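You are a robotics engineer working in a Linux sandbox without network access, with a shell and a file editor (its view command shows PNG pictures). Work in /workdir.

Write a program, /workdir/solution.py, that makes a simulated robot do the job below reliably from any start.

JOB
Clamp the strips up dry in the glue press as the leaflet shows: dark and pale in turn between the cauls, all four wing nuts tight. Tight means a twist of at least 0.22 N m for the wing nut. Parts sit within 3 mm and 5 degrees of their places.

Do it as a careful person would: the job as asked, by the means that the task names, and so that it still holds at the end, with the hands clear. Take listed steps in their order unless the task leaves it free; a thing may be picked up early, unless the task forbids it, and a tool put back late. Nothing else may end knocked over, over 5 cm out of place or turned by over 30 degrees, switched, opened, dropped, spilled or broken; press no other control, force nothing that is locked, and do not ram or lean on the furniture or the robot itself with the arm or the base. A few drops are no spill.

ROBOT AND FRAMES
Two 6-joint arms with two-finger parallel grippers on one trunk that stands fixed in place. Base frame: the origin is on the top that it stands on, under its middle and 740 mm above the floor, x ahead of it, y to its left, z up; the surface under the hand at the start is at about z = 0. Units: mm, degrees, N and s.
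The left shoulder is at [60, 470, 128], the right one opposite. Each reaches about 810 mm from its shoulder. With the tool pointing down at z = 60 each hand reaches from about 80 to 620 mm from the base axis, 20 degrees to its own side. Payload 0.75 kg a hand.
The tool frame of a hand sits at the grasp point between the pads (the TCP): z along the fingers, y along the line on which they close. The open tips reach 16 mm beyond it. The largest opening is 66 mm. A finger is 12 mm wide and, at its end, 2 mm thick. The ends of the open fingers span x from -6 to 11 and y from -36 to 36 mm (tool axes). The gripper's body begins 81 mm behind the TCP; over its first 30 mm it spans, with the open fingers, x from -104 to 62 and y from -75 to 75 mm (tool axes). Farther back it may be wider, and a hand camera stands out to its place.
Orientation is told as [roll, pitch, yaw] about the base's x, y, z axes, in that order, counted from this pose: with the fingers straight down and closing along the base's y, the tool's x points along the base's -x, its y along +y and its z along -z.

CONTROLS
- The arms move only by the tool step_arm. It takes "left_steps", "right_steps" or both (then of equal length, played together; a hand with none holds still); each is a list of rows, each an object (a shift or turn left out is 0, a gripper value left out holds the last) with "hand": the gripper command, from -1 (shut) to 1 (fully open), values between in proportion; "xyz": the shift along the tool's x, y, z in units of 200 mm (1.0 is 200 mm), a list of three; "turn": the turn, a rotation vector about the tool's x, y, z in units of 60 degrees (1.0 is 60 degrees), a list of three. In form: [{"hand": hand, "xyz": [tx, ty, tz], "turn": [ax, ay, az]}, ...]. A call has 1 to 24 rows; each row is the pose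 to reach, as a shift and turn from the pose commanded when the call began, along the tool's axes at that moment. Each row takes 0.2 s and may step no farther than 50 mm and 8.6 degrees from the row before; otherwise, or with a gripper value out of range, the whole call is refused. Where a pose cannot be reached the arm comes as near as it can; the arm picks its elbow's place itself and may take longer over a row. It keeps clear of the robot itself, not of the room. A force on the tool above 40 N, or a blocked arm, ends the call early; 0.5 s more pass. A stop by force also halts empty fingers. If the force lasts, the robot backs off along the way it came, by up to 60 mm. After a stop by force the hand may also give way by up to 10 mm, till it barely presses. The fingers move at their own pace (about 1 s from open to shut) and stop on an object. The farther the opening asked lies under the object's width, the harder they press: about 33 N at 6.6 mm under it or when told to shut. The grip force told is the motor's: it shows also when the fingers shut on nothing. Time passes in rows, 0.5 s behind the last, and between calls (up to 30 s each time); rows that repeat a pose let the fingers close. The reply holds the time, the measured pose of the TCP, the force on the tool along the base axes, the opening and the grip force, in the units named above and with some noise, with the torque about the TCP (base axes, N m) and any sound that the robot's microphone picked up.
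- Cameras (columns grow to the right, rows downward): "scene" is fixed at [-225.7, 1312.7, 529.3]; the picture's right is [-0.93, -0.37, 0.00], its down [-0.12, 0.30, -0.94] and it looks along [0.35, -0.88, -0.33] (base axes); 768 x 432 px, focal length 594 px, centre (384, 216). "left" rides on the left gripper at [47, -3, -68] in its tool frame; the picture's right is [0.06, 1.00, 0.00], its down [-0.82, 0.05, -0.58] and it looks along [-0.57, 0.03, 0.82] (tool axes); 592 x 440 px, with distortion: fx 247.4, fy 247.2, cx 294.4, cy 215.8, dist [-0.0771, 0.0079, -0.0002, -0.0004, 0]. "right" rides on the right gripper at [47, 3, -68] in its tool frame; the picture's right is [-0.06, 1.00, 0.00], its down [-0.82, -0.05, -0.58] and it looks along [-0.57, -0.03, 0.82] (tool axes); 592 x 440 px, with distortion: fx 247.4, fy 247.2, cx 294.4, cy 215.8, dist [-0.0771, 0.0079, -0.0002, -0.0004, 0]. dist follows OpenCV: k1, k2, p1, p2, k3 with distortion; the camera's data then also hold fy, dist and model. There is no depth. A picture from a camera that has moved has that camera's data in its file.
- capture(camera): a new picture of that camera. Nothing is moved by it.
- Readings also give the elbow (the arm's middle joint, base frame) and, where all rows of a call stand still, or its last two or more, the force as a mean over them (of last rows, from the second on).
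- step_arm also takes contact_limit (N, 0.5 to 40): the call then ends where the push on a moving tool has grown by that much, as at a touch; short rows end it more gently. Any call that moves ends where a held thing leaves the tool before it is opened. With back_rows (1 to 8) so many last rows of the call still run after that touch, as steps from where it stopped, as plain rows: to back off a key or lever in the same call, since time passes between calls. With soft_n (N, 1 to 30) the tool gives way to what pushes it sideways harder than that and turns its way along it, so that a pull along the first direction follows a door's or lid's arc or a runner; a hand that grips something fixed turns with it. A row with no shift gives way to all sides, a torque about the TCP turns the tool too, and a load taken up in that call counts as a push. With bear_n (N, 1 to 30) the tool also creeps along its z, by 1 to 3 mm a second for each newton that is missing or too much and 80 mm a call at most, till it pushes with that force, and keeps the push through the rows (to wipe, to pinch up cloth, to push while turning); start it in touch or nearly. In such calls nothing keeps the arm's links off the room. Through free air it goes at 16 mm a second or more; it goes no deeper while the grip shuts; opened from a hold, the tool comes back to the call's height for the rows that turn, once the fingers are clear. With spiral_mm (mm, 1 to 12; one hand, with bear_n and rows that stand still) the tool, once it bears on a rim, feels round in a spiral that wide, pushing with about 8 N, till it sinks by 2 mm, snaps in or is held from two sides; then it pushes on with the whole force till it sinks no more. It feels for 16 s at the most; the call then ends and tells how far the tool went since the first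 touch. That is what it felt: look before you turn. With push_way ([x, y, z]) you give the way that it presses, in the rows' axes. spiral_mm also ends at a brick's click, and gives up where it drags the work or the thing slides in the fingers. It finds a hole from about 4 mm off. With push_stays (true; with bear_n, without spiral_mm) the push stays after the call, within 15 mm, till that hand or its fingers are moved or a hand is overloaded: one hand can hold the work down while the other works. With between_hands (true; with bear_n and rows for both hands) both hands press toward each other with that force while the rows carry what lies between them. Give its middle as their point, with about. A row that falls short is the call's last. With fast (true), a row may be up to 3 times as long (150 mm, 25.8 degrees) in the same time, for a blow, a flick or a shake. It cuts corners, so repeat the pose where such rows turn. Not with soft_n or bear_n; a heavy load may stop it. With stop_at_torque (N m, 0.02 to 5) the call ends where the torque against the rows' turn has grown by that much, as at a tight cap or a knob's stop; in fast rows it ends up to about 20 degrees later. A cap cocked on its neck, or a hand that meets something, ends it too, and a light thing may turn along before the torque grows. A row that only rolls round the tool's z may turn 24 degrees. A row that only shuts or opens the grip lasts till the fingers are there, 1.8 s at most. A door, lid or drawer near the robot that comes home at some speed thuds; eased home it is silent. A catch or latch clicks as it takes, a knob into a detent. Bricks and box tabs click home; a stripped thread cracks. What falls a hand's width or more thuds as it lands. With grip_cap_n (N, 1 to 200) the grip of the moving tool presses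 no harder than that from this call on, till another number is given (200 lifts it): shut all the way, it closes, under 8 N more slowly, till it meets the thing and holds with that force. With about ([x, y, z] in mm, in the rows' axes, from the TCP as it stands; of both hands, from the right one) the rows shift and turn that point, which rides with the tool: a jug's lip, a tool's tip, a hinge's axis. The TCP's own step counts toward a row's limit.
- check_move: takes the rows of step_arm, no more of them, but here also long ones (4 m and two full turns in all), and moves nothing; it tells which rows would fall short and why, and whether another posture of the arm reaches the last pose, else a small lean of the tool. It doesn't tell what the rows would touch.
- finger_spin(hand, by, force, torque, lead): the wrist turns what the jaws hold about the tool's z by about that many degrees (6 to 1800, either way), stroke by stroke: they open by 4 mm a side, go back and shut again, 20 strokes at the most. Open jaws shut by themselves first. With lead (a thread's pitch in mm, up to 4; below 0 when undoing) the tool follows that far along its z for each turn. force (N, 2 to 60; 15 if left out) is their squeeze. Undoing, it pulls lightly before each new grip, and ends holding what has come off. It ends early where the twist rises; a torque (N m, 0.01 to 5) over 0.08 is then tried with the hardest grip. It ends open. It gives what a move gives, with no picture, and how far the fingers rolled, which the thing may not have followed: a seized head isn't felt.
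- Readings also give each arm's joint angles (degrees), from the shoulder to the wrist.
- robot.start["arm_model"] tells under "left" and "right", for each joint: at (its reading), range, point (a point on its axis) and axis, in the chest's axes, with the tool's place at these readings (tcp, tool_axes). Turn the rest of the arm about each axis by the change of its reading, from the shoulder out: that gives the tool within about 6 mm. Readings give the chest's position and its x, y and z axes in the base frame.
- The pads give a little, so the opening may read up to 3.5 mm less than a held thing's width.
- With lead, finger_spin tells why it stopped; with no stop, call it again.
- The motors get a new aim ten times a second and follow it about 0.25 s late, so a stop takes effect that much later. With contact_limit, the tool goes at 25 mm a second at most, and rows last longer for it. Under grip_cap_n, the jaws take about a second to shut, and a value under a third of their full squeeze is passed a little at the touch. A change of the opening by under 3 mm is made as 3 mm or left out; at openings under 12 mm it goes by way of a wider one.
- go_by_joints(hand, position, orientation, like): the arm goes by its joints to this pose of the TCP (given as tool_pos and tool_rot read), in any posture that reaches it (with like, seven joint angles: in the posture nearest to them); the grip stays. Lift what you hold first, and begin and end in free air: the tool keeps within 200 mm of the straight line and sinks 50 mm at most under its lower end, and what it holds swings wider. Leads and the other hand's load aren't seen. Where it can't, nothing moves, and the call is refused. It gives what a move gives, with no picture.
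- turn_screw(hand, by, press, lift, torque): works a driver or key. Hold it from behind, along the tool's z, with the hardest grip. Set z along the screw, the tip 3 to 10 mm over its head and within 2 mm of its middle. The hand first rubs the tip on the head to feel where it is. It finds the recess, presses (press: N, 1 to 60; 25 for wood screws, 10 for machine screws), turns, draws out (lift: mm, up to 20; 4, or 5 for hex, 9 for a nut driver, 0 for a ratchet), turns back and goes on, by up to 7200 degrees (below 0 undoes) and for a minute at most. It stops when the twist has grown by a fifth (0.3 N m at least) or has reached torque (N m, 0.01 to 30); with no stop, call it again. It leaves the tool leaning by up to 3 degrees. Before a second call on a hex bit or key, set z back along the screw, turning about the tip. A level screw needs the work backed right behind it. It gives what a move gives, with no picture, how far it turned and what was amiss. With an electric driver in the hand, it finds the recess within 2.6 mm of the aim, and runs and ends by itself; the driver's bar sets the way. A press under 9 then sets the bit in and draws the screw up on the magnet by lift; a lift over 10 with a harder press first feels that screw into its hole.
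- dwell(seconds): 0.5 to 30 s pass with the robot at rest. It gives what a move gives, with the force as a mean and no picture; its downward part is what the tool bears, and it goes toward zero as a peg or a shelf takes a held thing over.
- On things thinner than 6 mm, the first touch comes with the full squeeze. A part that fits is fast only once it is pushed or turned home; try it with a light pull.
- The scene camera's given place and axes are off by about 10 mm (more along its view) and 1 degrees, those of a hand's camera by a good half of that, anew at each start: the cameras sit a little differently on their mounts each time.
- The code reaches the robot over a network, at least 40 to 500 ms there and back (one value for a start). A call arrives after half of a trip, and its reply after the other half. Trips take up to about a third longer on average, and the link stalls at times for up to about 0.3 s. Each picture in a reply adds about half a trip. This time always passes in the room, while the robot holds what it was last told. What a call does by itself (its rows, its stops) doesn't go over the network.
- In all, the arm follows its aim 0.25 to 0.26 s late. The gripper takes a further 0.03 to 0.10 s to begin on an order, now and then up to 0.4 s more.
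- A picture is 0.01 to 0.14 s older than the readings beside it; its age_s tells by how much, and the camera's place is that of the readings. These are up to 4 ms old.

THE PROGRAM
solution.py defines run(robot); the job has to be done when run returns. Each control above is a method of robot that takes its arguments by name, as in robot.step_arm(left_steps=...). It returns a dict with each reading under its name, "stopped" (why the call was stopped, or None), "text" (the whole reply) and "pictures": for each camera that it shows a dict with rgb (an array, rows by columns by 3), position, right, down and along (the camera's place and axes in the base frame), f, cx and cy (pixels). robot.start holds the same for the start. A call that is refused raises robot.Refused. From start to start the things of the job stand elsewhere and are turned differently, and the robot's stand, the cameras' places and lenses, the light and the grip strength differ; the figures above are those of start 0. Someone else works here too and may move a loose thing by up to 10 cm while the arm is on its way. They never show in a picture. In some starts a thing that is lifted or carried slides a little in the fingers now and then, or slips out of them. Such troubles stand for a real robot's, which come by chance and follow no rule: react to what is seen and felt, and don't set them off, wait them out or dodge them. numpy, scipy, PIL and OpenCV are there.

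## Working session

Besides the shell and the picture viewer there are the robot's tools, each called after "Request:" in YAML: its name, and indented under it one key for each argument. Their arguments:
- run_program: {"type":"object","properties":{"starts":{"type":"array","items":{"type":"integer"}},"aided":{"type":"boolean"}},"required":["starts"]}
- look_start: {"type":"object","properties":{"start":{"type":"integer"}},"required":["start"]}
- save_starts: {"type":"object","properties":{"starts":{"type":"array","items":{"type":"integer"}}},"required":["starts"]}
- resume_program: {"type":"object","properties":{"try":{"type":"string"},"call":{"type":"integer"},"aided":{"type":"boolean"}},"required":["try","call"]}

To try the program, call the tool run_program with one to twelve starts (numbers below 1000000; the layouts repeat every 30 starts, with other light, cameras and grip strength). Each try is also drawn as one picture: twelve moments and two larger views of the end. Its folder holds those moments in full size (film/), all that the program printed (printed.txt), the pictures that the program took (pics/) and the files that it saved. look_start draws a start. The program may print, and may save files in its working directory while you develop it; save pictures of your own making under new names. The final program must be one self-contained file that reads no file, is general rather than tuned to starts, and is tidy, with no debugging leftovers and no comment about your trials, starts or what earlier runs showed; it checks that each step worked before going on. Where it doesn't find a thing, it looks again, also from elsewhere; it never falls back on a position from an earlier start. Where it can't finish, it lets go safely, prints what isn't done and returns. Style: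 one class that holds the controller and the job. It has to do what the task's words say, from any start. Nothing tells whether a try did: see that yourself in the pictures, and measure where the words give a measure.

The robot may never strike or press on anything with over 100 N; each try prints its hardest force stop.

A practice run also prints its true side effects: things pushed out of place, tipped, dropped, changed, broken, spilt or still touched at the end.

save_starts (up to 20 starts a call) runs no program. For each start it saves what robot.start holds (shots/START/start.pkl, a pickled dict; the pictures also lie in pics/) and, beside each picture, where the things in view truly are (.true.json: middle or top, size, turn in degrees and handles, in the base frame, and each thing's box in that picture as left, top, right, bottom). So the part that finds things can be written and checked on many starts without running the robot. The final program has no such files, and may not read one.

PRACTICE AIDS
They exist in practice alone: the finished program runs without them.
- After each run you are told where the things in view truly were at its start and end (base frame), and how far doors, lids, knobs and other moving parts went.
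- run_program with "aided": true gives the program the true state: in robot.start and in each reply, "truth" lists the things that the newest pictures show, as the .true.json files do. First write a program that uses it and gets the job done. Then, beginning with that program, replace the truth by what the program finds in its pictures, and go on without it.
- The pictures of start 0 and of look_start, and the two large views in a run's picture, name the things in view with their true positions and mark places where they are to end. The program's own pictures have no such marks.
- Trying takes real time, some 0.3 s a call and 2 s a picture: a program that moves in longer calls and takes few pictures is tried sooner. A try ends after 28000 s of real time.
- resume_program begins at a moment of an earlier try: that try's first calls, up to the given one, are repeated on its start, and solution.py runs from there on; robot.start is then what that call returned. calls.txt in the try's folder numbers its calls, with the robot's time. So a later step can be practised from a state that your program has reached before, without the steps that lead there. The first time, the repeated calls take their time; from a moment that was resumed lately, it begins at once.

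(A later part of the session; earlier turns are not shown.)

```bash
cd /workdir; cat src/p3_state.py
```

```text
# --------------------------------------------------------------------- job
# Spreads are standard deviations of a twist.

SLACK = np.array([0.4, 0.4, 0.4, 0.08, 0.08, 0.08])
GRAIN = np.array([0.06, 0.06, 0.06, 0.03, 0.03, 0.03])
SLIPS = ((1.5, 0.3, 1.5, 1, 3, 1), (6, 0.5, 6, 2, 15, 2))
FAINT, SEEN, FAIR, SURE = 0.32, 0.45, 0.5, 0.62
HOVER = 45.0
TIGHT, TWIST_PER_DEGREE = 0.36, 0.08
WHOLE_TABLE = (340, 0), (300, 680)
SMALL_PARTS = {PIN: "guide pin", WASHER: "washer", NUT: "wing nut"}
PLANKS = {"green caul": (CAUL, 2), "dark strip": (STRIP, 3), "pale strip": (STRIP, 3), "cross batten": (BATTEN, 2)}
LAYERS = ["green caul"] + ["dark strip", "pale strip"] * 3 + ["green caul"]


def flat(shift, turn):
    """Spread of a thing that lies on a known level."""
    return np.array([shift, shift, 0.1, 0.03, 0.03, turn])


def plank_name(shape, colour):
    red, green, blue = colour
    if shape is BATTEN:
        return "cross batten" if red > blue + 15 else None
    if green > red:
        return "green caul"
    return "dark strip" if red - green > 1.1 * (green - blue) else "pale strip"


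def stand_in(shape, placed=False):
    """A thing that is still being looked for."""
    return Record(shape=shape, slot=True, holder=None, placed=placed)


def make_grip(point, facing, tilt, width, opening, cost=0.0, play=0.0, about=np.eye(4), depth=0.0):
    """A tool pose in a thing's frame that pinches point, so much deeper; play is how far it may be raised."""
    tool = about @ hand_pose((0, 0, 0), facing, tilt)
    return Record(tool=shifted(tool, point - apply(tool, PINCH - depth * UP)), width=width, opening=opening,
                  play=play, cost=cost)


def make_goal(pose, rise, spare=0.0, cost=0.0, final=True):
    """A place for a thing: it comes in from rise above it, and may be let go up to spare above it."""
    return Record(pose=pose, rise=rise, spare=spare, cost=cost, final=final)


def plank_grips(shape):
    return [make_grip((along, 0, low - shape.thickness / 2), facing, tilt, shape.width, shape.width + spare,
                      (tilt / 25) ** 2 + abs(along) / 15 + (11 - spare) / 4 + (low - 4) / 3, 6)
            for facing in (0, 180) for tilt in range(-30, 41, 5) for spare in (11, 6)
            for along in (0, -18, 18, -40, 40)[:5 if shape is BATTEN else 3] for low in (4, 12)[:1 + (shape is BATTEN)]]


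def touch_grips(shape):
    """The fingertips on a plank's upper face, to slide it: spread along it, or shut."""
    top = shape.thickness / 2 + FINGERTIP - PINCH[2]
    return ([make_grip((0, 0, top), facing, tilt, 0, 40, (tilt / 25) ** 2)
             for facing in (90, 270) for tilt in range(-30, 41, 10)]
            + [make_grip((along, 0, top + 1), facing, tilt, 0, 4, 3 + (tilt / 25) ** 2 + abs(along) / 10)
               for facing in range(0, 360, 30) for tilt in (-30, 0, 20, 40) for along in (0, -25, 25)])


def pin_grips():
    return [make_grip((0, 0, end * 31), facing, tilt, 10, 26, (tilt / 30) ** 2, 3.5, turned(x=90 - 90 * end))
            for end in (1, -1) for facing in range(0, 360, 15) for tilt in (-40, 0, 10, 20, 30, 40, 55)]


def washer_grips():
    return [make_grip((0, 0, 0), facing, tilt, 28, 38, (tilt / 25) ** 2, 4.5)
            for facing in range(0, 360, 15) for tilt in range(0, 36, 5)]


def nut_grips():
    """Across the wing tips of a nut that stands."""
    return [make_grip((0, 0, 14.5), facing, tilt, WING_SPAN, WING_SPAN + 11, ((tilt - 10) / 25) ** 2, depth=5)
            for facing in (90, 270) for tilt in range(-30, 51, 5)]


def hub_grips():
    """Across the hub of a nut that stands."""
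    return [make_grip((0, 0, 5.5), facing, tilt, 18, 29, 6 + (tilt / 25) ** 2, 3)
            for facing in (0, 180) for tilt in range(-30, 51, 10)]


def lying_grips(about):
    """Across the wing tips of a nut that lies, or over the ends of its hub; about is level, with x along the hub."""
    return ([make_grip((0, 0, 15.5), facing, tilt, WING_SPAN, WING_SPAN + 11, (tilt / 45) ** 4, 8, about, 4)
             for facing in (0, 180) for tilt in range(-35, 56, 5)]
            + [make_grip(5.5 * UP + 6 * about[:3, 2], facing, tilt, 11, 25, 12 + (tilt / 30) ** 2, 0, about)
               for facing in (90, 270) for tilt in range(-30, 41, 10)])


class GluePress:
    """Controls both arms and does the job."""

    def __init__(self, robot):
        self.robot = robot
        self.random = np.random.default_rng(0)
        self.cov = np.zeros((0, 0))
        self.blocks, self.things = [], []
        self.press = self.rack = None
        self.arms = [self.new_arm("left", 1), self.new_arm("right", -1)]

    # ------------------------------------------------------------ estimate

    def new_block(self, pose, spread, **more):
        """Six more unknowns for the filter: a pose in its parent's frame."""
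        block = Record(slot=slice(len(self.cov), len(self.cov) + 6), **more)
        self.cov = np.pad(self.cov, (0, 6))
        self.blocks.append(block)
        self.assume(block, pose, spread)
        return block

    def assume(self, block, pose, spread, pivot=(0, 0, 0)):
        """Start a block afresh; its twists turn about the pivot, given in its own frame."""
        block.pose, block.pivot = pose, np.array(pivot, float)
        self.cov[block.slot] = self.cov[:, block.slot] = 0
        self.doubt(block, spread)

    def doubt(self, block, spread):
        self.cov[block.slot, block.slot] += np.diag(np.square(spread))

    def new_thing(self, name, shape, pose, spread):
        thing = self.new_block(pose, spread, name=name, shape=shape, holder=None, placed=False, lost=False,
                               plan=None)
        self.things.append(thing)
        return thing

    def new_arm(self, name, side):
        start = self.robot.start
        read = self.read_tool(start, name)
        arm = Record(name=name, side=side, shoulder=frame((60, side * 470, 128)), offset=np.zeros(6),
                     width=start[name + "_width"], asked=OPEN, at_work=True, wall=590.0,
                     way=np.ones(6), trim=np.zeros((2, 6)),
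                     told_mount=inverse(read) @ self.read_camera(start["pictures"][name]))
        arm.q = self.read_joints(arm, read)
        arm.joints = self.new_block(None, np.zeros(6))
        arm.base, arm.mount = self.new_block(arm.shoulder, GRAIN), self.new_block(arm.told_mount, GRAIN)
        arm.slack = self.new_block(np.eye(4), SLACK)
        self.doubt_arm(arm)
        # The hand starts out commanded level, and sags below that.
        arm.command = self.read_joints(arm, hand_pose(read[:3, 3] + 7.8 * UP, start[name + "_tool_rot"][2]))
        return arm

    def doubt_arm(self, arm):
        self.assume(arm.joints, None, (1.5, 1.5, 1.5, 3, 3, 3))
        self.assume(arm.base, arm.base.pose, (5, 5, 4, 0.4, 0.4, 0))
        self.assume(arm.mount, arm.mount.pose, (5, 5, 7, 0.5, 0.5, 0.5))

    @staticmethod
    def read_tool(reply, name):
        roll, pitch, yaw = reply[name + "_tool_rot"]
        return frame(reply[name + "_tool_pos"], (0, 0, yaw)) @ turned(y=pitch) @ turned(x=roll) @ TOOL_DOWN

    @staticmethod
    def read_camera(picture):
        axes = np.array([picture["right"], picture["down"], picture["along"]], float).T
        return frame(picture["position"], Rotation.from_matrix(axes).as_rotvec(degrees=True))

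    @staticmethod
    def read_joints(arm, read):
        return joint_angles(arm.side, inverse(arm.shoulder) @ read)[0]

    def note_joints(self, arm, q):
        """Take new joint readings; what the arm model leaves unexplained fades with the way gone."""
        keep = math.exp(-np.abs(q - arm.q).max() / 15)
        arm.q, arm.slack.pose = q, blend(np.eye(4), arm.slack.pose, keep)
        self.cov[arm.slack.slot] *= keep
        self.cov[:, arm.slack.slot] *= keep
        self.doubt(arm.slack, SLACK * math.sqrt(1 - keep ** 2))

    def tool(self, arm, q=None):
        """Where the tool truly is at these joint readings."""
        q = arm.q if q is None else q
        return arm.base.pose @ joint_frames(arm.side, q + arm.offset)[-1] @ arm.slack.pose

    def where(self, thing):
        return self.tool(thing.holder) @ thing.pose if thing.holder else thing.pose

    def held(self, arm):
        return next((thing for thing in self.things if thing.holder is arm), None)

    def influence(self, block, arm, centre):
        """How the filter's unknowns twist a block (riding on an arm, or not) about centre."""
        matrix, parent = np.zeros((6, len(self.cov))), np.eye(4)
        if arm:
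            frames = [arm.base.pose @ pose for pose in joint_frames(arm.side, arm.q + arm.offset)]
            parent = frames[-1] @ arm.slack.pose
            matrix[:, arm.joints.slot] = joint_twists(arm.side, frames, centre)
            matrix[:, arm.base.slot] = lever(np.eye(3), arm.base.pose[:3, 3], centre)
            matrix[:, arm.slack.slot] = lever(frames[-1][:3, :3], parent[:3, 3], centre)
        if block.slot:
            matrix[:, block.slot] = lever(parent[:3, :3], apply(parent @ block.pose, block.pivot), centre)
        return matrix

    def trial(self, view, thing):
        """Fit a thing to the arm's present view, within what the filter allows."""
        arm, pose = view.arm, self.where(thing)
        view.camera = self.tool(arm) @ arm.mount.pose
        pivot = apply(pose, thing.pivot)
        effect = self.influence(thing, thing.holder, pivot) - self.influence(arm.mount, arm, pivot)
        before = effect @ self.cov @ effect.T + np.diag(GRAIN ** 2)
        return Record(**vars(self.fit([view], thing, pose, pivot, before)), effect=effect, before=before)

    def learn(self, view, fit):
        gain = np.linalg.solve(fit.before, fit.effect @ self.cov).T
        change = gain @ fit.twist
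        self.cov -= gain @ (fit.before - fit.cov) @ gain.T
        self.cov = (self.cov + self.cov.T) / 2
        for block in self.blocks:
            if block.pose is not None:
                block.pose = twisted(block.pose, change[block.slot], apply(block.pose, block.pivot))
        for arm in self.arms:
            arm.offset = arm.offset + change[arm.joints.slot]
        view.camera = self.tool(view.arm) @ view.arm.mount.pose

    def measure(self, view, thing, least=SEEN, shifts=()):
        """Learn from a thing in a view if it matches; it may have moved by one of the shifts (spreads)."""
        cov, options = self.cov, []
        for rank, spread in enumerate([np.zeros(6), *shifts]):
            self.cov = cov.copy()
            self.doubt(thing, spread) if rank else None
            fit = self.trial(view, thing)
            share = min(1, (fit.count + 1) / (options[0][1].count + 1)) if rank else 1
            options.append((fit.match * share - 0.06 * rank, fit, self.cov))
        _, fit, self.cov = max(options, key=lambda option: option[0])
        if fit.match < least:
            self.cov = cov
            return None
        self.learn(view, fit)
        return fit
```

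```bash
cd /workdir; cat src/p5_motion.py src/p6_plan.py
```

```text
    # -------------------------------------------------------------- motion

    def other(self, arm):
        return self.arms[arm is self.arms[0]]

    @staticmethod
    def solve(arm, tool):
        """Joint readings at which the tool truly is at a pose (None if out of reach), and the stretch."""
        q, stretch = joint_angles(arm.side, inverse(arm.base.pose) @ tool @ inverse(arm.slack.pose))
        q = q - arm.offset
        return q if stretch < REACH and (q > JOINT_LOW).all() and (q < JOINT_HIGH).all() else None, stretch

    def joints_for(self, arm, tool):
        q = self.solve(arm, tool)[0]
        if q is None:
            raise NoWay("a pose is out of reach")
        return q

    def strain(self, arm, tool):
        """How awkward a pose is for an arm; infinite if it leaves no reserve."""
        q, stretch = self.solve(arm, tool)
        if q is None or stretch > REACH - 4 or min((q - JOINT_LOW).min(), (JOINT_HIGH - q).min()) < 5:
            return math.inf
        return (max(0, stretch - 560) / 22) ** 2 + (q[3] / 50) ** 2 + (q[5] / 130) ** 2

    def send(self, arm, commands, width=None, **options):
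        """Play commanded joint angles, one set to a row; return why that stopped early, if it did."""
        for first in range(0, len(commands), 24):
            start, rows = inverse(joint_frames(arm.side, arm.command)[-1]), []
            for q in commands[first:first + 24]:
                step = start @ joint_frames(arm.side, q)[-1]
                rows.append({"xyz": (step[:3, 3] / 200).tolist(), "turn": (turn_between(np.eye(4), step) / 60).tolist()})
            if width is not None:
                arm.asked, rows[0]["hand"] = width, 2 * min(width, OPEN) / OPEN - 1
            reply = self.robot.step_arm(**{arm.name + "_steps": rows}, **options)
            arm.command, arm.width, arm.reply = q, reply[arm.name + "_width"], reply
            self.note_joints(arm, self.read_joints(arm, self.read_tool(reply, arm.name)))
            if reply["stopped"]:
                arm.command, arm.trim = arm.q, np.zeros((2, 6))
                return reply["stopped"]
        return None

    @staticmethod
    def lead(arm, q):
        """How far the command has to be ahead of the joints, going the way they last went."""
        sag, friction = joint_lag(arm.side, q)
        return arm.way * friction - sag + np.where(arm.way > 0, *arm.trim)

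    @staticmethod
    def paced(arm, commands, speed):
        """Rows along a string of commands that start and end gently; speed is in mm a row."""
        commands = np.array(commands)
        poses = [joint_frames(arm.side, q)[-1] for q in commands]
        effort = np.cumsum([0] + [max(size(b[:3, 3] - a[:3, 3]), 5.4 * size(turn_between(a, b)), 1e-3) / speed
                                  for a, b in zip(poses, poses[1:])])
        for count in itertools.count(2):
            steps = np.minimum(1, np.minimum(np.arange(1, count + 1) / 2, np.arange(count, 0, -1) / 3))
            if steps.sum() >= effort[-1]:
                at = steps.cumsum() / steps.sum() * effort[-1]
                return list(np.array([np.interp(at, effort, joint) for joint in commands.T]).T)

    def follow(self, arm, legs, speed, width=None, free=True):
        """Take the joints through strings of readings; in free air, learn the lead from the result."""
        rows, last = [arm.command], arm.q
        for leg in legs:
            commands = [rows[-1]]
            for q in leg:
                way = np.where(np.abs(q - last) > 0.05, np.sign(q - last), arm.way)
                if (way != arm.way).any():
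                    # Joints that turn back take up their friction before any of them moves on.
                    arm.way = way
                    commands.append(last + self.lead(arm, last))
                commands.append(q + self.lead(arm, q))
                last = q
            rows += self.paced(arm, commands, speed)
        stopped = self.send(arm, rows[1:] + rows[-1:] * 2, width)
        if stopped:
            raise Trouble(f"the {arm.name} arm was stopped: {stopped}")
        if free:
            share = np.where([arm.way > 0, arm.way < 0], 0.6, 0.25)
            arm.trim = np.clip(arm.trim + share * (last - arm.q), -1.5, 1.5)

    def straight(self, arm, start, end, spacing=10.0):
        count = int(max(size(end[:3, 3] - start[:3, 3]), 3 * size(turn_between(start, end))) / spacing) + 1
        return [self.joints_for(arm, blend(start, end, k / count)) for k in range(1, count + 1)]

    def glide(self, arm, tool, speed=15, width=None, free=True):
        """Move in a straight line."""
        self.follow(arm, [self.straight(arm, self.tool(arm), tool)], speed, width, free)

    def settle(self, arm, tool, tolerance, points=(PINCH,), tries=8):
        """Correct the pose till the given points of the hand are where they should be; height counts less."""
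        for attempt in range(tries + 1):
            miss = max(size(each * (1, 1, 0.4)) for each in apply(self.tool(arm), points) - apply(tool, points))
            if miss < tolerance or attempt == tries:
                return miss
            self.follow(arm, [[self.joints_for(arm, tool)]], 15)

    def set_fingers(self, arm, width):
        self.send(arm, [arm.command], width)

    def travel(self, arm, goal, width=None):
        """Go to a pose by a way that is clear of everything known."""
        if self.other(arm).at_work:
            self.park(self.other(arm))
        self.move_clear(arm, goal, width)
        arm.at_work = True

    def move_clear(self, arm, goal, width=None):
        if width is not None and width < arm.width - 3:
            self.set_fingers(arm, width)
        legs = self.route(arm, goal, max(arm.width, width or 0))
        arm.trim *= 0.5
        self.follow(arm, legs, 30 if self.held(arm) else 40, width)

    def park(self, arm):
        self.move_clear(arm, hand_pose((320, arm.side * 460, 280)))
        arm.at_work = False

    # ------------------------------------------------------------ planning

    def obstacles(self, arm=None, but=None):
        """Points on everything that an arm has to keep off."""
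        bodies = [(self.where(thing), thing.shape) for thing in self.things if thing is not but and not thing.holder]
        bodies += [(frame((60, y, 0)), ARM_FOOT) for y in (470, -470)] + [(np.eye(4), MAST)]
        if self.press:
            bodies.append((self.rack.pose if self.rack else shifted(self.press.pose, (190, 0, 0)), LEAFLET))
        if arm:
            other = self.other(arm)
            bodies += [(self.tool(other) @ pose, shape) for pose, shape in hand_parts(other.width)]
        return np.vstack([apply(pose, shape.cloud) for pose, shape in bodies])

    def room(self, cloud, tool, width, load=None):
        """Clearance of the hand, and of what it holds, from a cloud, the table and the side walls."""
        parts = [(tool @ pose, shape) for pose, shape in hand_parts(width) + ([(load.pose, load.shape)] if load else [])]
        corners = np.vstack([apply(pose, shape.corners) for pose, shape in parts])
        floor, walls = corners[:, 2].min(), [arm.wall - (arm.side * corners[:, 1]).max() for arm in self.arms]
        return min(gap_to(cloud, parts), max(floor, min(3 * floor, 6)), *walls)

    def within_reach(self, arm, tool):
        """The pose drawn toward the shoulder till the arm reaches it with ease."""
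        inward = unit((arm.base.pose[:3, 3] - apply(tool, (0, 0, -HAND_LENGTH))) * (1, 1, 0))
        for distance in range(0, 300, 5):
            if self.solve(arm, shifted(tool, distance * inward))[1] < REACH - 5:
                return shifted(tool, distance * inward)
        return tool

    def route(self, arm, goal, width):
        """Legs that lead to a pose: away from the start, across, and in to the goal."""
        cloud, load, start = self.obstacles(arm), self.held(arm), self.tool(arm)
        ends = [(pose[:3, 3], self.room(cloud, pose, width, load)) for pose in (start, goal)]

        def clear(leg, limits, widening):
            for tool in (self.tool(arm, leg[k]) for k in self.random.permutation(len(leg))):
                needed = min(20, *(gap - 1.5 + widening * size(tool[:3, 3] - at) for at, gap in limits))
                if self.room(cloud, tool, width, load) < needed:
                    return False
            return True

        def ways_out(pose):
            yield 0, [self.joints_for(arm, pose)]
            ways = [(UP, 0), (-pose[:3, 2], 5)] + [(unit(turned(z=a)[:3, 0] + 2 * UP), 60) for a in range(0, 360, 90)]
            for (way, extra), distance in itertools.product(ways, (30, 60, 100, 150, 210)):
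                try:
                    top = self.within_reach(arm, shifted(pose, distance * way))
                    yield distance + extra, [self.joints_for(arm, pose)] + self.straight(arm, pose, top)
                except NoWay:
                    continue

        outs, ins, checked = list(ways_out(start)), list(ways_out(goal)), {}
        for (_, out), (_, back) in sorted(itertools.product(outs, ins), key=lambda pair: pair[0][0] + pair[1][0]):
            for leg, end in zip((out, back), ends):
                if id(leg) not in checked:
                    checked[id(leg)] = clear(leg[1:], [end], 0)
            if checked[id(out)] and checked[id(back)]:
                swing = np.abs(back[-1] - out[-1]) @ (9, 8, 7, 3, 4, 2)
                across = list(np.linspace(out[-1], back[-1], int(swing / 18) + 2)[1:])
                if clear(across, ends, 0.15):
                    return [leg for leg in (out[1:], across, back[-2::-1]) if leg]
        raise NoWay("the arm has no clear way")

    def viewpoint(self, arm, target, distance, facing, slant, clearance=25):
        """The free pose nearest to the one asked from which the camera has target just ahead of the fingers."""
        cloud, options = self.obstacles(arm), []
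        for swing, tip, back in itertools.product(range(-180, 180, 15), range(-10, 41, 10), (1, 1.25, 1.6)):
            tool = hand_pose((0, 0, 0), facing + swing, slant + tip - 12)
            ray = apply(tool @ turned(y=-12), UP)
            tool = shifted(tool, target - back * distance * ray - apply(tool, arm.mount.pose[:3, 3]))
            if slant + tip <= 65:
                options.append(((swing / 30) ** 2 + (tip / 12) ** 2 + 8 * (back - 1) + self.strain(arm, tool) / 2, tool))
        for cost, tool in sorted(options, key=lambda option: option[0]):
            if cost < math.inf and self.room(cloud, tool, OPEN, self.held(arm)) >= clearance:
                return cost, tool
        return math.inf, None

    def peek(self, arm, target, distance, swing=0, slant=15, facing=None):
        """Go and look at a point; swing turns the camera from the arm's own direction."""
        target = np.array(target, float)
        if facing is None:
            facing = heading(target - arm.shoulder[:3, 3]) + arm.side * swing
        tool = self.viewpoint(arm, target, distance, facing, slant)[1]
        if tool is None:
            raise NoWay("there is no place to look from")
        self.travel(arm, tool, None if self.held(arm) else OPEN)
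        return self.look(arm) if self.rack else self.snap(arm)

    def nearest_arm(self, point):
        return min(self.arms, key=lambda arm: size(point[:2] - arm.shoulder[:2, 3]) - 40 * arm.at_work)

    def level(self, point):
        """Height of the bare surface under a point."""
        for fixture, half, top in ((self.press, (62, 125), PRESS_TOP), (self.rack, (50, 160), RACK_TOP)):
            if (np.abs(apply(inverse(fixture.pose), point)[:2]) < half).all():
                return top
        return 0.0

    def plan(self, thing, grips, goals, arms=None):
        """The easiest arm, grip and goal for moving a thing, or None."""
        def room_above(tool, opening, heights):
            near, gap = cloud[np.abs(cloud[:, 1] - tool[1, 3]) < 230], math.inf
            for height in heights:
                gap = gap if gap < 1.2 else min(gap, self.room(near, shifted(tool, height * UP), opening))
            return gap

        cloud, level, options = self.obstacles(but=thing), self.level(thing.pose[:3, 3]), []
        for grip in grips:
            tool = thing.pose @ grip.tool
            lift = level + 1.6 - apply(tool, box((-1.3, 8.5), (-grip.opening / 2, grip.opening / 2), [FINGERTIP]))[:, 2].min()
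            if tool[2, 2] > -0.5 or lift > grip.play:
                continue
            tool = shifted(tool, max(lift, 0) * UP)
            for arm in arms or self.arms:
                pick = Record(arm=arm, grip=inverse(thing.pose) @ tool, width=grip.width, opening=grip.opening, gap=None)
                cost = grip.cost + (self.strain(arm, tool) + self.strain(arm, shifted(tool, HOVER * UP))) / 2
                for goal in goals if cost < math.inf else ():
                    end = goal.pose @ pick.grip
                    if end[2, 2] < -0.5:
                        strain = (self.strain(arm, end) + self.strain(arm, shifted(end, goal.rise * UP))) / 2
                        options.append((cost + strain + goal.cost + 0.3 * self.other(arm).at_work, pick, goal))
        best = None
        for cost, pick, goal in sorted(options, key=lambda option: option[0]):
            if cost >= (best.cost if best else math.inf):
                break
            if pick.gap is None:
                pick.gap = room_above(thing.pose @ pick.grip, pick.opening, (0, 12, 28, HOVER))
            for fall in np.arange(0, goal.spare + 1, 4) if pick.gap > 1.2 else ():
                gap = room_above(goal.pose @ pick.grip, pick.opening, np.linspace(fall, goal.rise, 4))
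                total = cost + fall / 10 + max(0, 5 - pick.gap) + max(0, 6 - gap) / 2
                if gap > 1.2 and total < (best.cost if best else math.inf):
                    best = Record(**vars(pick), thing=thing, origin=thing.pose, goal=goal, fall=fall, cost=total)
                if gap > 6:
                    break
        return best
```

```bash
cd /workdir; cat src/p4_vision.py
```

```text
    # -------------------------------------------------------------- vision

    def snap(self, arm):
        picture = self.robot.capture(camera=arm.name)["pictures"][arm.name]
        self.note_joints(arm, self.read_joints(arm, self.read_camera(picture) @ inverse(arm.told_mount)))
        other = self.other(arm)
        return Record(arm=arm, q=arm.q, width=arm.width, rgb=np.asarray(picture["rgb"])[..., :3].astype(np.uint8),
                      focal=np.array([picture["f"], picture.get("fy", picture["f"])]),
                      centre=np.array([picture["cx"], picture["cy"]]), distortion=picture.get("dist", [0] * 5),
                      camera=self.tool(arm) @ arm.mount.pose,
                      other_hand=[(self.tool(other) @ pose, shape) for pose, shape in hand_parts(other.width)])

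    def look(self, arm):
        """Take a picture, and place the camera by the press and the rack."""
        view = self.snap(arm)
        for fixture in (self.press, self.rack):
            self.measure(view, fixture)
        return view

    def in_the_way(self, view, but=None):
        """Everything known that can hide something in a view."""
        tool = view.camera @ inverse(view.arm.mount.pose)
        return ([(tool @ pose, shape) for pose, shape in hand_parts(view.width)[:2]] + view.other_hand
                + [(self.where(thing), thing.shape) for thing in self.things if thing is not but and not thing.lost])

    def marks(self, view, thing, pose, pivot, spacing=3.0):
        """Evenly spaced points on the edges that a thing at this pose would show in a view."""
        eye = view.camera[:3, 3]
        edges = np.vstack([thing.shape.edges, *limbs(thing.shape.rounds, apply(inverse(pose), eye))])
        pixels = project(view, apply(pose, edges[:, :3]))
        way = np.minimum(np.linalg.norm(np.diff(pixels, axis=0, prepend=0), axis=1), spacing).cumsum()
        keep = np.unique(way // spacing, return_index=True)[1]
        keep = keep[in_picture(view, pixels[keep])]
        own = [(pose, thing.shape)] if thing.slot is None else self.in_the_way(view, thing) + [(pose, thing.shape)]
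        keep = keep[visible(eye, apply(pose, edges[keep, :3]), own)]
        edges, pixels, points = edges[keep], pixels[keep], apply(pose, edges[keep, :3])
        slopes = np.stack([project(view, points + 0.01 * axis) - pixels for axis in np.eye(3)], -1) / 0.01
        tangents, darker = (np.einsum("nij,nj->ni", slopes, edges[:, k:k + 3] @ pose[:3, :3].T) for k in (3, 6))
        normals = tangents[:, ::-1] * (-1, 1) / (np.linalg.norm(tangents, axis=1, keepdims=True) + 1e-9)
        polarity = np.sign((normals * darker).sum(1))
        if thing.slot and (thing.holder or thing.placed):
            polarity = polarity * (edges[:, 9] > 2.5)
        pull = np.einsum("ni,nij->nj", normals, slopes)
        return Record(view=view, points=points, pixels=pixels, normals=normals, polarity=polarity,
                      weights=edges[:, 9], jacobian=np.c_[pull, np.cross(points - pivot, pull) * RAD])

    @staticmethod
    def probe(marks, reach):
        """The four strongest edges across each mark: their offsets in pixels, and strengths."""
        steps = np.arange(-reach - 3, reach + 3.01, 0.5)
        across = marks.pixels[:, None] + steps[:, None] * marks.normals[:, None]
        along = (marks.normals[:, ::-1] * (-1, 1))[:, None]
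        light = cv2.LUT(marks.view.rgb, (np.arange(256, dtype=np.float32) / 255) ** 2.2)
        profile = sum(sample(light, across + k * along) for k in (-1, 0, 1)) / 3
        slope = 2 * gaussian_filter1d(profile, 1.6, axis=1, order=1)
        steep = np.sqrt((slope ** 2).mean(2))
        before, middle, after = steep[:, :-2], steep[:, 1:-1], steep[:, 2:]
        peaks = ((middle > before) & (middle >= after) & (np.abs(steps[1:-1]) <= reach)
                 & (slope.mean(2)[:, 1:-1] * marks.polarity[:, None] <= 0.2 * middle))
        contrast = peaks * middle * 116 / (profile[:, 1:-1].mean(2) + 0.005) ** 0.545
        offsets = steps[1:-1] + np.clip((before - after) / 4 / np.minimum(before - 2 * middle + after, -1e-6), -0.3, 0.3)
        best = np.argsort(-contrast, 1)[:, :4]
        return np.take_along_axis(offsets, best, 1), np.clip((np.take_along_axis(contrast, best, 1) - 1.5) / 6, 0, 1)

    def edge_map(self, view, blur):
        """Blurred edge directions of a view, with and without their sense; the fingers are left out."""
        smooth = cv2.GaussianBlur(view.rgb.astype(np.float32), (0, 0), 1.0)
        gx, gy = cv2.Sobel(smooth, -1, 1, 0, scale=1 / 8), cv2.Sobel(smooth, -1, 0, 1, scale=1 / 8)
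        power = (gx * gx + gy * gy).mean(2, keepdims=True) + 9
        field = np.dstack([gx.mean(2), gy.mean(2), (gx * gx - gy * gy).mean(2), 2 * (gx * gy).mean(2)])
        field[..., :2] *= np.sqrt(power - 8.99)
        return cv2.GaussianBlur(field / power, (0, 0), blur) * math.hypot(1, blur / 1.5)

    def hunt(self, all_marks, pivot, cov, doubt):
        """Random search, within a covariance, for the twist that lays the marks on edges."""
        values, vectors = np.linalg.eigh(cov)
        root, best = vectors * np.sqrt(np.maximum(values, 0)), np.zeros(6)
        for scale, count in ((1.2, 2000), (0.4, 700), (0.12, 500)):
            draws = np.vstack([best, best + scale * self.random.standard_normal((count, 6))])
            twists = draws @ root.T
            turns = Rotation.from_rotvec(twists[:, 3:], degrees=True).as_matrix()
            score, total = 0, 0
            for marks in all_marks:
                points = (marks.points - pivot) @ turns.transpose(0, 2, 1) + (pivot + twists[:, :3])[:, None]
                pixels = project(marks.view, points)
                field = sample(self.edge_map(marks.view, max(0.7, doubt * scale / 6)), pixels)
                (nx, ny), signed = marks.normals.T, marks.polarity != 0
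                wanted = np.c_[-marks.normals * marks.polarity[:, None], nx * nx - ny * ny, 2 * nx * ny]
                wanted *= (marks.weights * np.where(signed, 0.5, 1))[:, None]
                score = score + np.einsum("dnk,nk,dn->d", field, wanted, in_picture(marks.view, pixels))
                total += marks.weights.sum()
            best = draws[np.argmax(score / total - 0.004 * (draws ** 2).sum(1))]
        return root @ best

    def fit(self, views, thing, pose, pivot, cov):
        """The twist about pivot that lays a thing's edges on those in the views, and how well it does."""
        def marks_at(twist, spacing=3.0):
            found = (self.marks(view, thing, twisted(pose, twist, pivot), pivot + twist[:3], spacing) for view in views)
            found = [marks for marks in found if len(marks.points)]
            return found if sum(len(marks.points) for marks in found) * spacing >= 30 else []

        fit = Record(twist=np.zeros(6), cov=cov, match=0.0, count=0, pose=pose)
        all_marks = marks_at(fit.twist)
        if not all_marks:
            return fit
        jacobian = np.vstack([marks.jacobian for marks in all_marks])
        doubt = math.sqrt(np.percentile(((jacobian @ cov) * jacobian).sum(1), 80))
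        if doubt > 2.5:
            fit.twist = self.hunt(marks_at(fit.twist, 3.0 + len(jacobian) / 60) or all_marks, pivot, cov, doubt)
        for reach, widths in ((6, (2.5, 2.5, 1.5, 1.5)), (3, (1.0, 1.0, 0.7, 0.7, 0.7))):
            all_marks, start = marks_at(fit.twist), fit.twist
            if not all_marks:
                return fit
            jacobian = np.vstack([marks.jacobian for marks in all_marks])
            offsets, strengths = map(np.vstack, zip(*(self.probe(marks, reach) for marks in all_marks)))
            for width in widths:
                misses = (jacobian @ (fit.twist - start))[:, None] - offsets
                shares = strengths * np.exp(-0.5 * (misses / width) ** 2)
                found = shares.sum(1)
                matches = found / (found + 0.15) * strengths.max(1)
                weights = matches / width ** 2 / (1 + len(found) / 100)
                information = (jacobian.T * weights) @ jacobian
                push = jacobian.T @ (weights * (shares * misses).sum(1) / (found + 1e-9))
                fit.cov = cov @ np.linalg.inv(np.eye(6) + information @ cov)
                fit.twist = fit.cov @ (information @ fit.twist - push)
        weights = np.concatenate([marks.weights for marks in all_marks])
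        fit.match = float(np.average(matches, weights=weights))
        if hasattr(thing.shape, "thickness") and not thing.placed and (weights > 1).sum() > 8:
            # Only its ends and holes tell whether a plank has moved along itself.
            fit.match = min(fit.match, matches[weights > 1].mean() + 0.2)
        fit.count, fit.pose = len(matches), twisted(pose, fit.twist, pivot)
        return fit

    def edge_layer(self, views, grid):
        """Edge directions, with and without their sense, that the views show on a level grid."""
        field, cover = 0, 0.2
        for view in views:
            eye, pixels, coarse = view.camera[:3, 3], project(view, grid), grid[::3, ::3]
            seen = visible(eye, coarse.reshape(-1, 3), self.in_the_way(view))
            seen = cv2.resize(seen.reshape(coarse.shape[:2]).astype(np.uint8), grid.shape[1::-1])
            seen = cv2.erode(seen * in_picture(view, pixels), np.ones((5, 5)))
            weight = seen * ((eye[2] - grid[..., 2]) / np.linalg.norm(grid - eye, axis=2)) ** 2
            grey = cv2.GaussianBlur(sample(view.rgb.astype(np.float32).mean(2), pixels), (0, 0), 1.0)
            slope = np.array([cv2.Sobel(grey, -1, 0, 1, scale=1 / 8), cv2.Sobel(grey, -1, 1, 0, scale=1 / 8)])
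            gx, gy = slope / (np.hypot(*slope) + 3)
            field, cover = field + weight * np.array([gx, gy, gx * gx - gy * gy, 2 * gx * gy]), cover + weight
        return (field / cover).astype(np.float32)

    def scan(self, views, shape, rests, centre, span, count, least=0.12, step=2.5):
        """Likely poses of a shape in an area, best first; rests are the poses to try, over the origin."""
        models = [seen_from_above(shape, rest) for rest in rests]
        everywhere = np.vstack([points for points, _ in models])
        rim, floor = int(np.abs(everywhere[:, :2]).max() / step) + 2, everywhere[:, 2].min()
        xs, ys = (centre[k] + step * np.arange(-int(span[k] / step) - rim, int(span[k] / step) + rim + 1) for k in (0, 1))
        layers = [self.edge_layer(views, np.stack(np.broadcast_arrays(xs[:, None], ys, z), -1))
                  for z in np.arange(floor, everywhere[:, 2].max() + 1.3, 2.5)]
        score, best, poses = -1, 0, []
        for index, (points, wanted) in enumerate(models):
            i, j, k = (np.round((points - floor * UP) / (step, step, 2.5)).astype(int) + (rim, rim, 0)).T
            kernels = np.zeros((len(layers), 4, 2 * rim + 1, 2 * rim + 1), np.float32)
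            np.add.at(kernels, (k, slice(None), i, j), wanted)
            total = sum(cv2.filter2D(layers[layer][channel], -1, kernels[layer, channel])
                        for layer, channel in np.argwhere(kernels.any((2, 3))))[rim:-rim, rim:-rim]
            best, score = np.where(total > score, index, best), np.maximum(total, score)
        while len(poses) < count and score.max() > least:
            i, j = np.unravel_index(score.argmax(), score.shape)
            poses.append(shifted(rests[best[i, j]], (xs[i + rim], ys[j + rim], 0)))
            cv2.circle(score, (int(j), int(i)), int(14 / step), 0, -1)
        return poses

    def confirm(self, views, thing, pose, spread):
        """Refine a likely pose in the views that show it best."""
        shown = [len(self.marks(view, thing, pose, pose[:3, 3]).points) for view in views]
        best = [views[k] for k in np.argsort(shown)[::-1][:3]]
        fit = self.fit(best, thing, pose, pose[:3, 3], np.diag(np.square(spread)))
        fit.views = best
        return fit

    def colour(self, views, thing, pose):
        """The median colour of a plank's upper face."""
        high = thing.shape.corners.max(0)
        points = apply(pose, box(np.linspace(-0.6, 0.6, 13) * high[0], np.linspace(-0.6, 0.6, 5) * high[1], high[2:]))
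        colours = []
        for view in views:
            pixels = project(view, points)
            seen = in_picture(view, pixels) & visible(view.camera[:3, 3], points, self.in_the_way(view, thing))
            colours += list(sample(view.rgb, pixels[None])[0][seen])
        return np.median(colours, 0) if len(colours) > 5 else None
```

```bash
cd /workdir; cat src/p7_find.py
```

```text
    # ------------------------------------------------------- finding things

    def find_press(self):
        for (x, y), arm in itertools.product(((250, 0), (330, 80), (180, -80)), self.arms):
            view = self.peek(arm, (x, y + arm.side * 30, 0), 370, slant=20, facing=0)
            for pose in self.scan([view], PRESS, yawed(21, 3), (270, 0), (180, 280), 3, step=4):
                fit = self.confirm([view], stand_in(PRESS), pose, (6, 6, 12, 3, 3, 3))
                if fit.match > SURE and fit.count > 80:
                    self.press = self.new_thing("press", PRESS, frame(fit.pose[:3, 3] * (1, 1, 0),
                                                (0, 0, heading(fit.pose[:, 0]))), flat(20, 4))
                    self.measure(view, self.press)
                    return [view]
        raise Trouble("the press was not found")

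    def tour(self, arm):
        """Pictures of the press from all round, of the arm's side of the table, and of the fingers."""
        views, centre = [], apply(self.press.pose, (0, 0, PRESS_TOP))
        for distance, swing, slant in ((330, 50, 15), (290, -50, 15), (300, -125, 5), (290, 0, 40),
                                       (270, 135, 5), (270, 65, 30)):
            views.append(self.peek(arm, centre + (0, arm.side * 25, 0), distance, swing, slant))
            self.measure(views[-1], self.press, SURE)
        views.append(self.peek(arm, centre + (170, arm.side * 70, 0), 300, 30, 35))
        views += self.sweep(arm, 0)
        self.travel(arm, hand_pose((380, arm.side * 440, 300), tilt=50))
        for width in (18, OPEN):
            self.set_fingers(arm, width)
            views.append(self.snap(arm))
            views[-1].fingers = True
        return views

    def sweep(self, arm, shift):
        """Pictures that cover the arm's side of the table, the first of them looking outward."""
        inner = self.press.pose[1, 3] + arm.side * 220
        rows = np.linspace(arm.side * 430, inner, 2 + (arm.side * inner < 180))
        spots = [(350, arm.side * 560, 90 * arm.side, 25)] + [(330, y, -90 * arm.side, 10) for y in rows]
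        spots += [(x, arm.side * 380, 0, 10) for x in (440, 240)]
        return self.pictures(arm, [((x + shift, y + shift, 0), 370, 0, slant, facing + shift)
                                   for x, y, facing, slant in spots])

    def find_wall(self, arm, views):
        """How far out the table is free on an arm's side."""
        foot = Record(edges=line((-200, 0, 0), (200, 0, 0), (0, -arm.side, 0)), planes=[], rounds=(),
                      centre=np.zeros(3), radius=200.0)
        outermost = max((arm.side * apply(thing.pose, thing.shape.corners)[:, 1]).max() for thing in self.things)
        nearest = max(outermost + 8, 570)
        for pose in self.scan(views, foot, yawed(3, 1), (370, arm.side * (nearest + 130)), (1, 130), 1, 0.4):
            return arm.side * pose[1, 3] - 8
        return nearest + 120

    def calibrate(self, views):
        """Work the arms' errors out anew from stored views, starting from the present estimate."""
        now = [arm.q for arm in self.arms]
        for arm in self.arms:
            self.doubt_arm(arm)
        for thing in self.things:
            self.assume(thing, thing.pose, flat(8, 2))
        for view in views:
            self.note_joints(view.arm, view.q)
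            if hasattr(view, "fingers"):
                fingers = Record(shape=finger_outline(view.width), slot=None, holder=view.arm, pose=np.eye(4),
                                 pivot=np.zeros(3))
                view.fingers = self.measure(view, fingers, SURE)
            else:
                for thing in self.things:
                    self.measure(view, thing, SURE)
        for arm, q in zip(self.arms, now):
            self.note_joints(arm, q)
            self.assume(arm.slack, np.eye(4), SLACK)
        for view in views:
            view.camera = self.tool(view.arm, view.q) @ view.arm.mount.pose

    def identify(self, views, thing, pose, spread):
        """The name and the pose of what the views show of this shape near a pose; no name if nothing."""
        fit = self.confirm(views, thing, pose, spread)
        if thing.shape in SMALL_PARTS:
            return SMALL_PARTS[thing.shape] if fit.match > FAIR and fit.count > 30 else None, fit
        colour = self.colour(fit.views, thing, fit.pose)
        if fit.match < (SEEN if thing.placed else SURE) or fit.count < 40 or colour is None:
            return None, fit
        return plank_name(thing.shape, colour), fit

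    def spot(self, views, shape, centre, span, levels, spread):
        """Names and poses of the things of a shape in an area that are not known yet, the surest first."""
        def is_new(pose):
            return all(size(apply(pose, shape.centre) - point) > 20 for point in taken)

        taken = [apply(thing.pose, thing.shape.centre) for thing in self.things if not (thing.holder or thing.lost)]
        step, found = 1.25 if shape in SMALL_PARTS else 2.5, []
        for level in levels:
            poses = self.scan(views, shape, [shifted(rest, level * UP) for rest in shape.rests], centre, span, 12, 0.1, step)
            found += [self.identify(views, stand_in(shape), pose, spread) for pose in poses if is_new(pose)]
        for name, fit in sorted(found, key=lambda each: -each[1].match):
            if name and is_new(fit.pose):
                taken.append(apply(fit.pose, shape.centre))
                yield name, fit.pose

    def named(self, name):
        return [thing for thing in self.things if thing.name == name]

    def survey(self):
        """Calibrate both arms and find the press, the rack and the planks."""
        self.things, self.press, self.rack = [], None, None
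        for arm in self.arms:
            self.park(arm)
        views = self.find_press()
        for arm in self.arms:
            views += self.tour(arm)
        self.calibrate(views)
        table = [view for view in views if not hasattr(view, "fingers")]
        if not all(any(getattr(view, "fingers", None) for view in views if view.arm is arm) for arm in self.arms):
            raise Trouble("the fingers were not seen")
        for shift in (40, -40, None):
            behind = self.press.pose[:2, 3] + (205, 0)
            for pose in () if self.rack else self.scan(table, RACK, yawed(20, 2), behind, (100, 150), 1):
                fit = self.confirm(table, stand_in(RACK), pose, flat(3, 2))
                if fit.match > SEEN:
                    self.rack = self.new_thing("rack", RACK, fit.pose, flat(2, 1))
            for shape in (STRIP, BATTEN):
                for name, pose in self.spot(table, shape, *WHOLE_TABLE, [0], (2, 2, 1, 0.1, 0.1, 2)):
                    if len(self.named(name)) < PLANKS[name][1]:
                        pose[2, 3] = PLANKS[name][0].thickness / 2
                        self.new_thing(name, PLANKS[name][0], pose, flat(2, 1))
            if self.rack and all(len(self.named(name)) == count for name, (_, count) in PLANKS.items()):
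                break
            if shift is None:
                raise Trouble("not all the parts were found")
            for arm in self.arms:
                more = self.sweep(arm, shift) + [self.peek(arm, apply(self.press.pose, (130, shift, 0)), 300, shift, 25)]
                views, table = views + more, table + more
        self.calibrate(views)
        for arm in self.arms:
            arm.wall = self.find_wall(arm, table)
        self.add_small_parts()

    def add_small_parts(self):
        """Expect the pins and washers at their seats on the rack; each is looked for before it is taken."""
        for shape, seat in [(PIN, (0, y, 54)) for y in (140, -140)] + [(WASHER, (-28, y, 27.7)) for y in RACK_ROW]:
            self.new_thing(SMALL_PARTS[shape], shape, self.rack.pose @ frame(seat), flat(2, 0))

    def find_nuts(self):
        """Search for the wing nuts, which may stand or lie anywhere on the rack."""
        for y in RACK_ROW[len(self.named("wing nut")):]:
            self.new_thing("wing nut", NUT, self.rack.pose @ frame((22, y, RACK_TOP)), GRAIN).lost = True
        self.find_lost()

    def pictures(self, arm, shots):
        """Views for those of the shots (arguments of peek) that the arm can get to."""
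        views = []
        for shot in shots:
            with contextlib.suppress(NoWay):
                views.append(self.peek(arm, *shot))
        return views

    def searches(self, thing):
        """Ever wider sets of views for a lost thing, each with the middle, size and levels of its area."""
        point, small = thing.pose[:3, 3].copy(), thing.shape in SMALL_PARTS
        levels = (0, RACK_TOP + 3, PRESS_TOP) if small else (0, 10, 20)
        if small and self.level(point) == RACK_TOP:
            views = [view for arm in self.arms for view in self.pictures(arm, [
                (apply(self.rack.pose, (15, arm.side * y, 27)), 140, swing, 30) for y, swing in ((100, -30), (35, 30))])]
            yield views, self.rack.pose[:2, 3], (85, 185), [RACK_TOP]
            yield views, self.rack.pose[:2, 3], (120, 220), levels
        point[2] = min(point[2], 70 if self.level(point) == PRESS_TOP else 10)
        arm = self.nearest_arm(point)
        views = self.pictures(arm, [(point, 190 if small else 290, swing, 12) for swing in (60, 0, -60)])
        yield views, point, (130, 130), levels
        for arm in self.arms if small else ():
            around = [point + 130 * turned(z=angle)[:3, 0] for angle in range(0, 360, 45)]
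            views = views + self.pictures(arm, [(spot * (1, 1, 0), 230, 0, 10) for spot in around
                                                if arm.side * spot[1] > -150 and spot[0] > 80])
        if small:
            yield views, point, (280, 280), levels
        for shift in (30, -30):
            views = []
            for arm in self.arms:
                views += self.sweep(arm, shift)
                views += self.pictures(arm, [(apply(self.press.pose, (x, 0, 0)), 300, shift, 20) for x in (0, 130)])
            yield views, *WHOLE_TABLE, levels

    def find_again(self, thing):
        """Search for a thing that is not where it was, and for others of its name that are lost."""
        def missing():
            return [each for each in self.named(thing.name) if each.lost]

        thing.lost = True
        for views, centre, span, levels in self.searches(thing):
            for each in missing() if views else ():
                self.follow_leads(views, each)
            if views and missing():
                for name, pose in self.spot(views, thing.shape, centre, span, levels, (2, 2, 3, 6, 6, 4)):
                    if name == thing.name and missing():
                        found = min(missing(), key=lambda each: size(each.pose[:3, 3] - pose[:3, 3]))
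                        found.placed = False
                        self.rest(found, pose)
            if not thing.lost:
                return
        raise Trouble(f"a {thing.name} is lost")

    def follow_leads(self, views, thing):
        """See whether a lost thing is where it last was, where it was to go, or where it came from."""
        leads = [(thing.pose, thing.placed)]
        if thing.plan and not thing.placed:
            leads = [(thing.plan.goal.pose, thing.plan.goal.final), (thing.plan.origin, False)] + leads
        for pose, placed in leads:
            name, fit = self.identify(views, stand_in(thing.shape, placed), pose, (1.5, 1.5, 2, 3, 3, 3))
            if name == thing.name:
                thing.placed = placed
                return self.rest(thing, fit.pose)
        return None

    def find_lost(self):
        for thing in self.things:
            if thing.lost:
                self.find_again(thing)
```

```bash
cd /workdir; cat src/p8_handle.py
```

```text
    # ------------------------------------------------------------ handling

    def rest(self, thing, pose, shift=3.0, turn=3.0):
        """Expect a thing to rest at about this pose."""
        thing.holder, thing.lost = None, False
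        if thing.shape is PIN and lean(pose) < 45:
            pose = pose if pose[2, 2] > 0 else pose @ turned(x=180)
            self.assume(thing, pose, (0.4, 0.4, 1, turn, turn, 0), (0, 0, -40))
        else:
            self.assume(thing, pose, (shift, shift, 0.3, 0.5, 0.5, turn * (thing.shape is not WASHER)), thing.shape.centre)

    def free_around(self, cloud, shape, pose):
        """Clearance of a thing on the table from a cloud and the side walls."""
        corners = apply(pose, shape.corners)
        return min(gap_to(cloud, [(pose, shape)], 45), *(arm.wall - (arm.side * corners[:, 1]).max() for arm in self.arms))

    def table_goals(self, shape, attitudes):
        """Goals for a small part on the barest spot of each arm's side; attitudes are (pose, yaws, cost)."""
        cloud, goals = self.obstacles(), []
        for arm in self.arms:
            spots = [(350 + x, arm.side * (400 + y), 0) for x in range(-120, 121, 30) for y in range(-210, 121, 30)]
            spot = max(spots, key=lambda spot: self.free_around(cloud, shape, frame(spot))
                       - math.hypot(spot[0] - 350, abs(spot[1]) - 400) / 30)
            goals += [make_goal(shifted(pose, spot), 35, 0, cost, False)
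                      for attitude, yaws, cost in attitudes for pose in resting(shape, attitude, yaws)]
        return goals

    def make_room(self, plank, grips, goals):
        """Slide a plank, with the fingertips on its top, to where it can be taken."""
        cloud, start, shifts = self.obstacles(but=plank), plank.pose, []
        least = min(self.free_around(cloud, plank.shape, start), 8) - 1
        for angle in range(0, 360, 30):
            for distance in range(15, 91, 15):
                shift = distance * turned(z=angle)[:3, 0]
                gap = self.free_around(cloud, plank.shape, shifted(start, shift))
                if gap < least:
                    break
                shifts.append((distance / 5 - gap, shift))
        for _, shift in sorted(shifts, key=lambda option: option[0])[:10]:
            plank.pose = shifted(start, shift)
            then = self.plan(plank, grips, goals)
            plank.pose = start
            plan = then and then.gap > 3 and self.plan(plank, touch_grips(plank.shape),
                                                       [make_goal(shifted(start, shift), 30)])
            if plan:
                if self.approach(plan):
                    self.slide(plan, shift)
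                return True
        return False

    def slide(self, plan, shift):
        arm, plank = plan.arm, plan.thing
        tool = shifted(plank.pose @ plan.grip, -6 * UP)
        self.glide(arm, shifted(tool, 14 * UP))
        self.glide(arm, tool, 8, free=False)
        self.glide(arm, shifted(tool, 1.1 * shift), 6, free=False)
        self.rise(arm, HOVER)
        self.rest(plank, shifted(plank.pose, 0.7 * shift), 0.4 * size(shift), 6)
        if not self.measure(self.look(arm), plank):
            self.find_again(plank)

    def rise(self, arm, height):
        self.glide(arm, self.within_reach(arm, shifted(self.tool(arm), height * UP)), 12)

    def approach(self, plan):
        """Bring the open hand over a thing; tell whether the thing is still as planned."""
        thing, expected = plan.thing, plan.thing.pose
        self.travel(plan.arm, shifted(expected @ plan.grip, HOVER * UP), plan.opening)
        self.rest(thing, expected)
        if not self.measure(self.look(plan.arm), thing):
            self.find_again(thing)
            return False
        return size(thing.pose[:3, 3] - expected[:3, 3]) < 5 and size(turn_between(expected, thing.pose)) < 6

    def choose(self, name, ways):
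        """Plan for the handiest thing of a name that can be taken; None after making room for one."""
        things = sorted((thing for thing in self.named(name) if not thing.placed),
                        key=lambda thing: size(thing.pose[:3, 3] - self.press.pose[:3, 3]) + 10 * lean(thing.pose))
        tight = None
        for thing in things:
            plan = self.plan(thing, *ways(thing))
            if plan and (plan.gap > 2.5 or name not in PLANKS):
                return plan
            tight = tight or plan
        if name in PLANKS and any(self.make_room(thing, *ways(thing)) for thing in things):
            return None
        if tight is None:
            raise Trouble(f"there is no way to take a {name}")
        return tight

    def fetch(self, name, ways):
        """Pick up a thing of a name for its place; ways(thing) gives the grips and the goals."""
        for _ in range(10):
            plan = self.choose(name, ways)
            if plan and self.approach(plan):
                self.pick(plan)
                if plan.goal.final:
                    return plan
                self.put_down(plan)
        raise Trouble(f"the hand did not get a {name}")

    def pick(self, plan):
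        arm, thing = plan.arm, plan.thing
        self.glide(arm, shifted(thing.pose @ plan.grip, 20 * UP), width=plan.opening)
        if not self.measure(self.look(arm), thing):
            thing.lost = True
            raise Trouble(f"the {thing.name} is not where it was")
        tool = thing.pose @ plan.grip
        self.settle(arm, shifted(tool, 16 * UP), 1.2, tries=2)
        self.glide(arm, shifted(tool, 3 * UP), 8)
        self.glide(arm, tool, 8)
        self.settle(arm, tool, 0.8, tries=3)
        if thing.shape is WASHER and thing.pose[2, 3] - self.level(tool[:3, 3]) < 4:
            # A washer that lies flat is only caught with the fingertips right down.
            self.glide(arm, shifted(tool, -2 * UP), 4, free=False)
        self.set_fingers(arm, 0)
        if not -4.5 < arm.width - plan.width < 2.5:
            self.set_fingers(arm, plan.opening)
            thing.lost = True
            raise Trouble(f"the fingers missed the {thing.name}")
        plan.origin, pose = thing.pose, inverse(self.tool(arm)) @ thing.pose
        thing.holder, thing.plan = arm, plan
        self.assume(thing, pose, (0.8, 1, 0.8, 1.5, 1.5, 1.5), apply(inverse(pose), PINCH))
        self.rise(arm, 35)
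        self.check_hold(thing)

    def check_hold(self, thing):
        """See how a thing sits in the fingers."""
        if not self.measure(self.look(thing.holder), thing, FAINT, SLIPS):
            raise Trouble(f"the {thing.name} is not seen in the fingers")

    def present(self, thing, pose, tolerance):
        """Bring a held thing exactly to a pose in free air."""
        tool = pose @ inverse(thing.pose)
        self.glide(thing.holder, tool, 10)
        self.settle(thing.holder, tool, tolerance, apply(thing.pose, thing.shape.keys))

    def lower(self, thing, pose, speed=6):
        self.glide(thing.holder, pose @ inverse(thing.pose), speed, free=False)

    def let_go(self, plan, pose, rise=25):
        self.set_fingers(plan.arm, plan.opening)
        self.rest(plan.thing, pose)
        self.rise(plan.arm, rise)

    def put_down(self, plan):
        """Set a held thing down on the table, and see how it has come to rest."""
        arm, thing, pose = plan.arm, plan.thing, plan.goal.pose
        tool = pose @ plan.grip
        self.travel(arm, shifted(tool, plan.goal.rise * UP))
        self.measure(self.look(arm), thing, FAINT, SLIPS)
        lowest = apply(tool @ thing.pose, thing.shape.corners)[:, 2].min()
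        self.glide(arm, shifted(tool, (8 - lowest) * UP), 10)
        self.glide(arm, shifted(tool, max(0.5 - lowest, -1) * UP), 5, free=False)
        self.let_go(plan, pose)
        if thing.shape is NUT and lean(pose) < 45:
            self.rest(thing, frame(pose[:3, 3] * (1, 1, 0), (0, 0, heading(pose[:, 0]))), 4, 8)
        if not self.measure(self.look(arm), thing, FAIR):
            self.find_again(thing)

    def lay_aside(self, thing):
        """Empty the hand: a plank goes back to where it lay, a small part onto the bare table."""
        plan = thing.plan
        if thing.name in PLANKS:
            goals = [make_goal(plan.origin, HOVER, final=False)]
        else:
            goals = self.table_goals(thing.shape, [(frame() @ plan.origin, range(0, 360, 15), 0)])
        plan.goal = min(goals, key=lambda goal: self.strain(plan.arm, goal.pose @ plan.grip)
                        + self.strain(plan.arm, shifted(goal.pose @ plan.grip, goal.rise * UP)))
        self.put_down(plan)

    def poke(self, thing, entry, enough):
        """Lower a held thing gently from just above its entry pose; tell whether it sinks far enough."""
        self.present(thing, shifted(entry, 3 * UP), 0.8)
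        for push in (5, 8):
            self.lower(thing, shifted(entry, -push * UP), 4)
            self.check_hold(thing)
            sunk = (apply(entry, thing.shape.keys) - apply(self.where(thing), thing.shape.keys))[:, 2]
            if sunk.min() > enough:
                return True
        return False

    def thread(self, thing, entries, enough=3.3):
        """Start a held thing onto its posts or into its hole; entries() are its poses as it just meets them."""
        arm = thing.holder
        for _ in range(6):
            self.travel(arm, shifted(entries()[0], 20 * UP) @ inverse(thing.pose))
            self.check_hold(thing)
            self.present(thing, shifted(entries()[0], 7 * UP), 1.5)
            self.check_hold(thing)
            if all(self.poke(thing, entry, enough) for entry in entries()):
                return
            self.rise(arm, 20)
            if thing.name in LAYERS:
                self.inspect(arm)
        raise Trouble(f"the {thing.name} does not go in")
```

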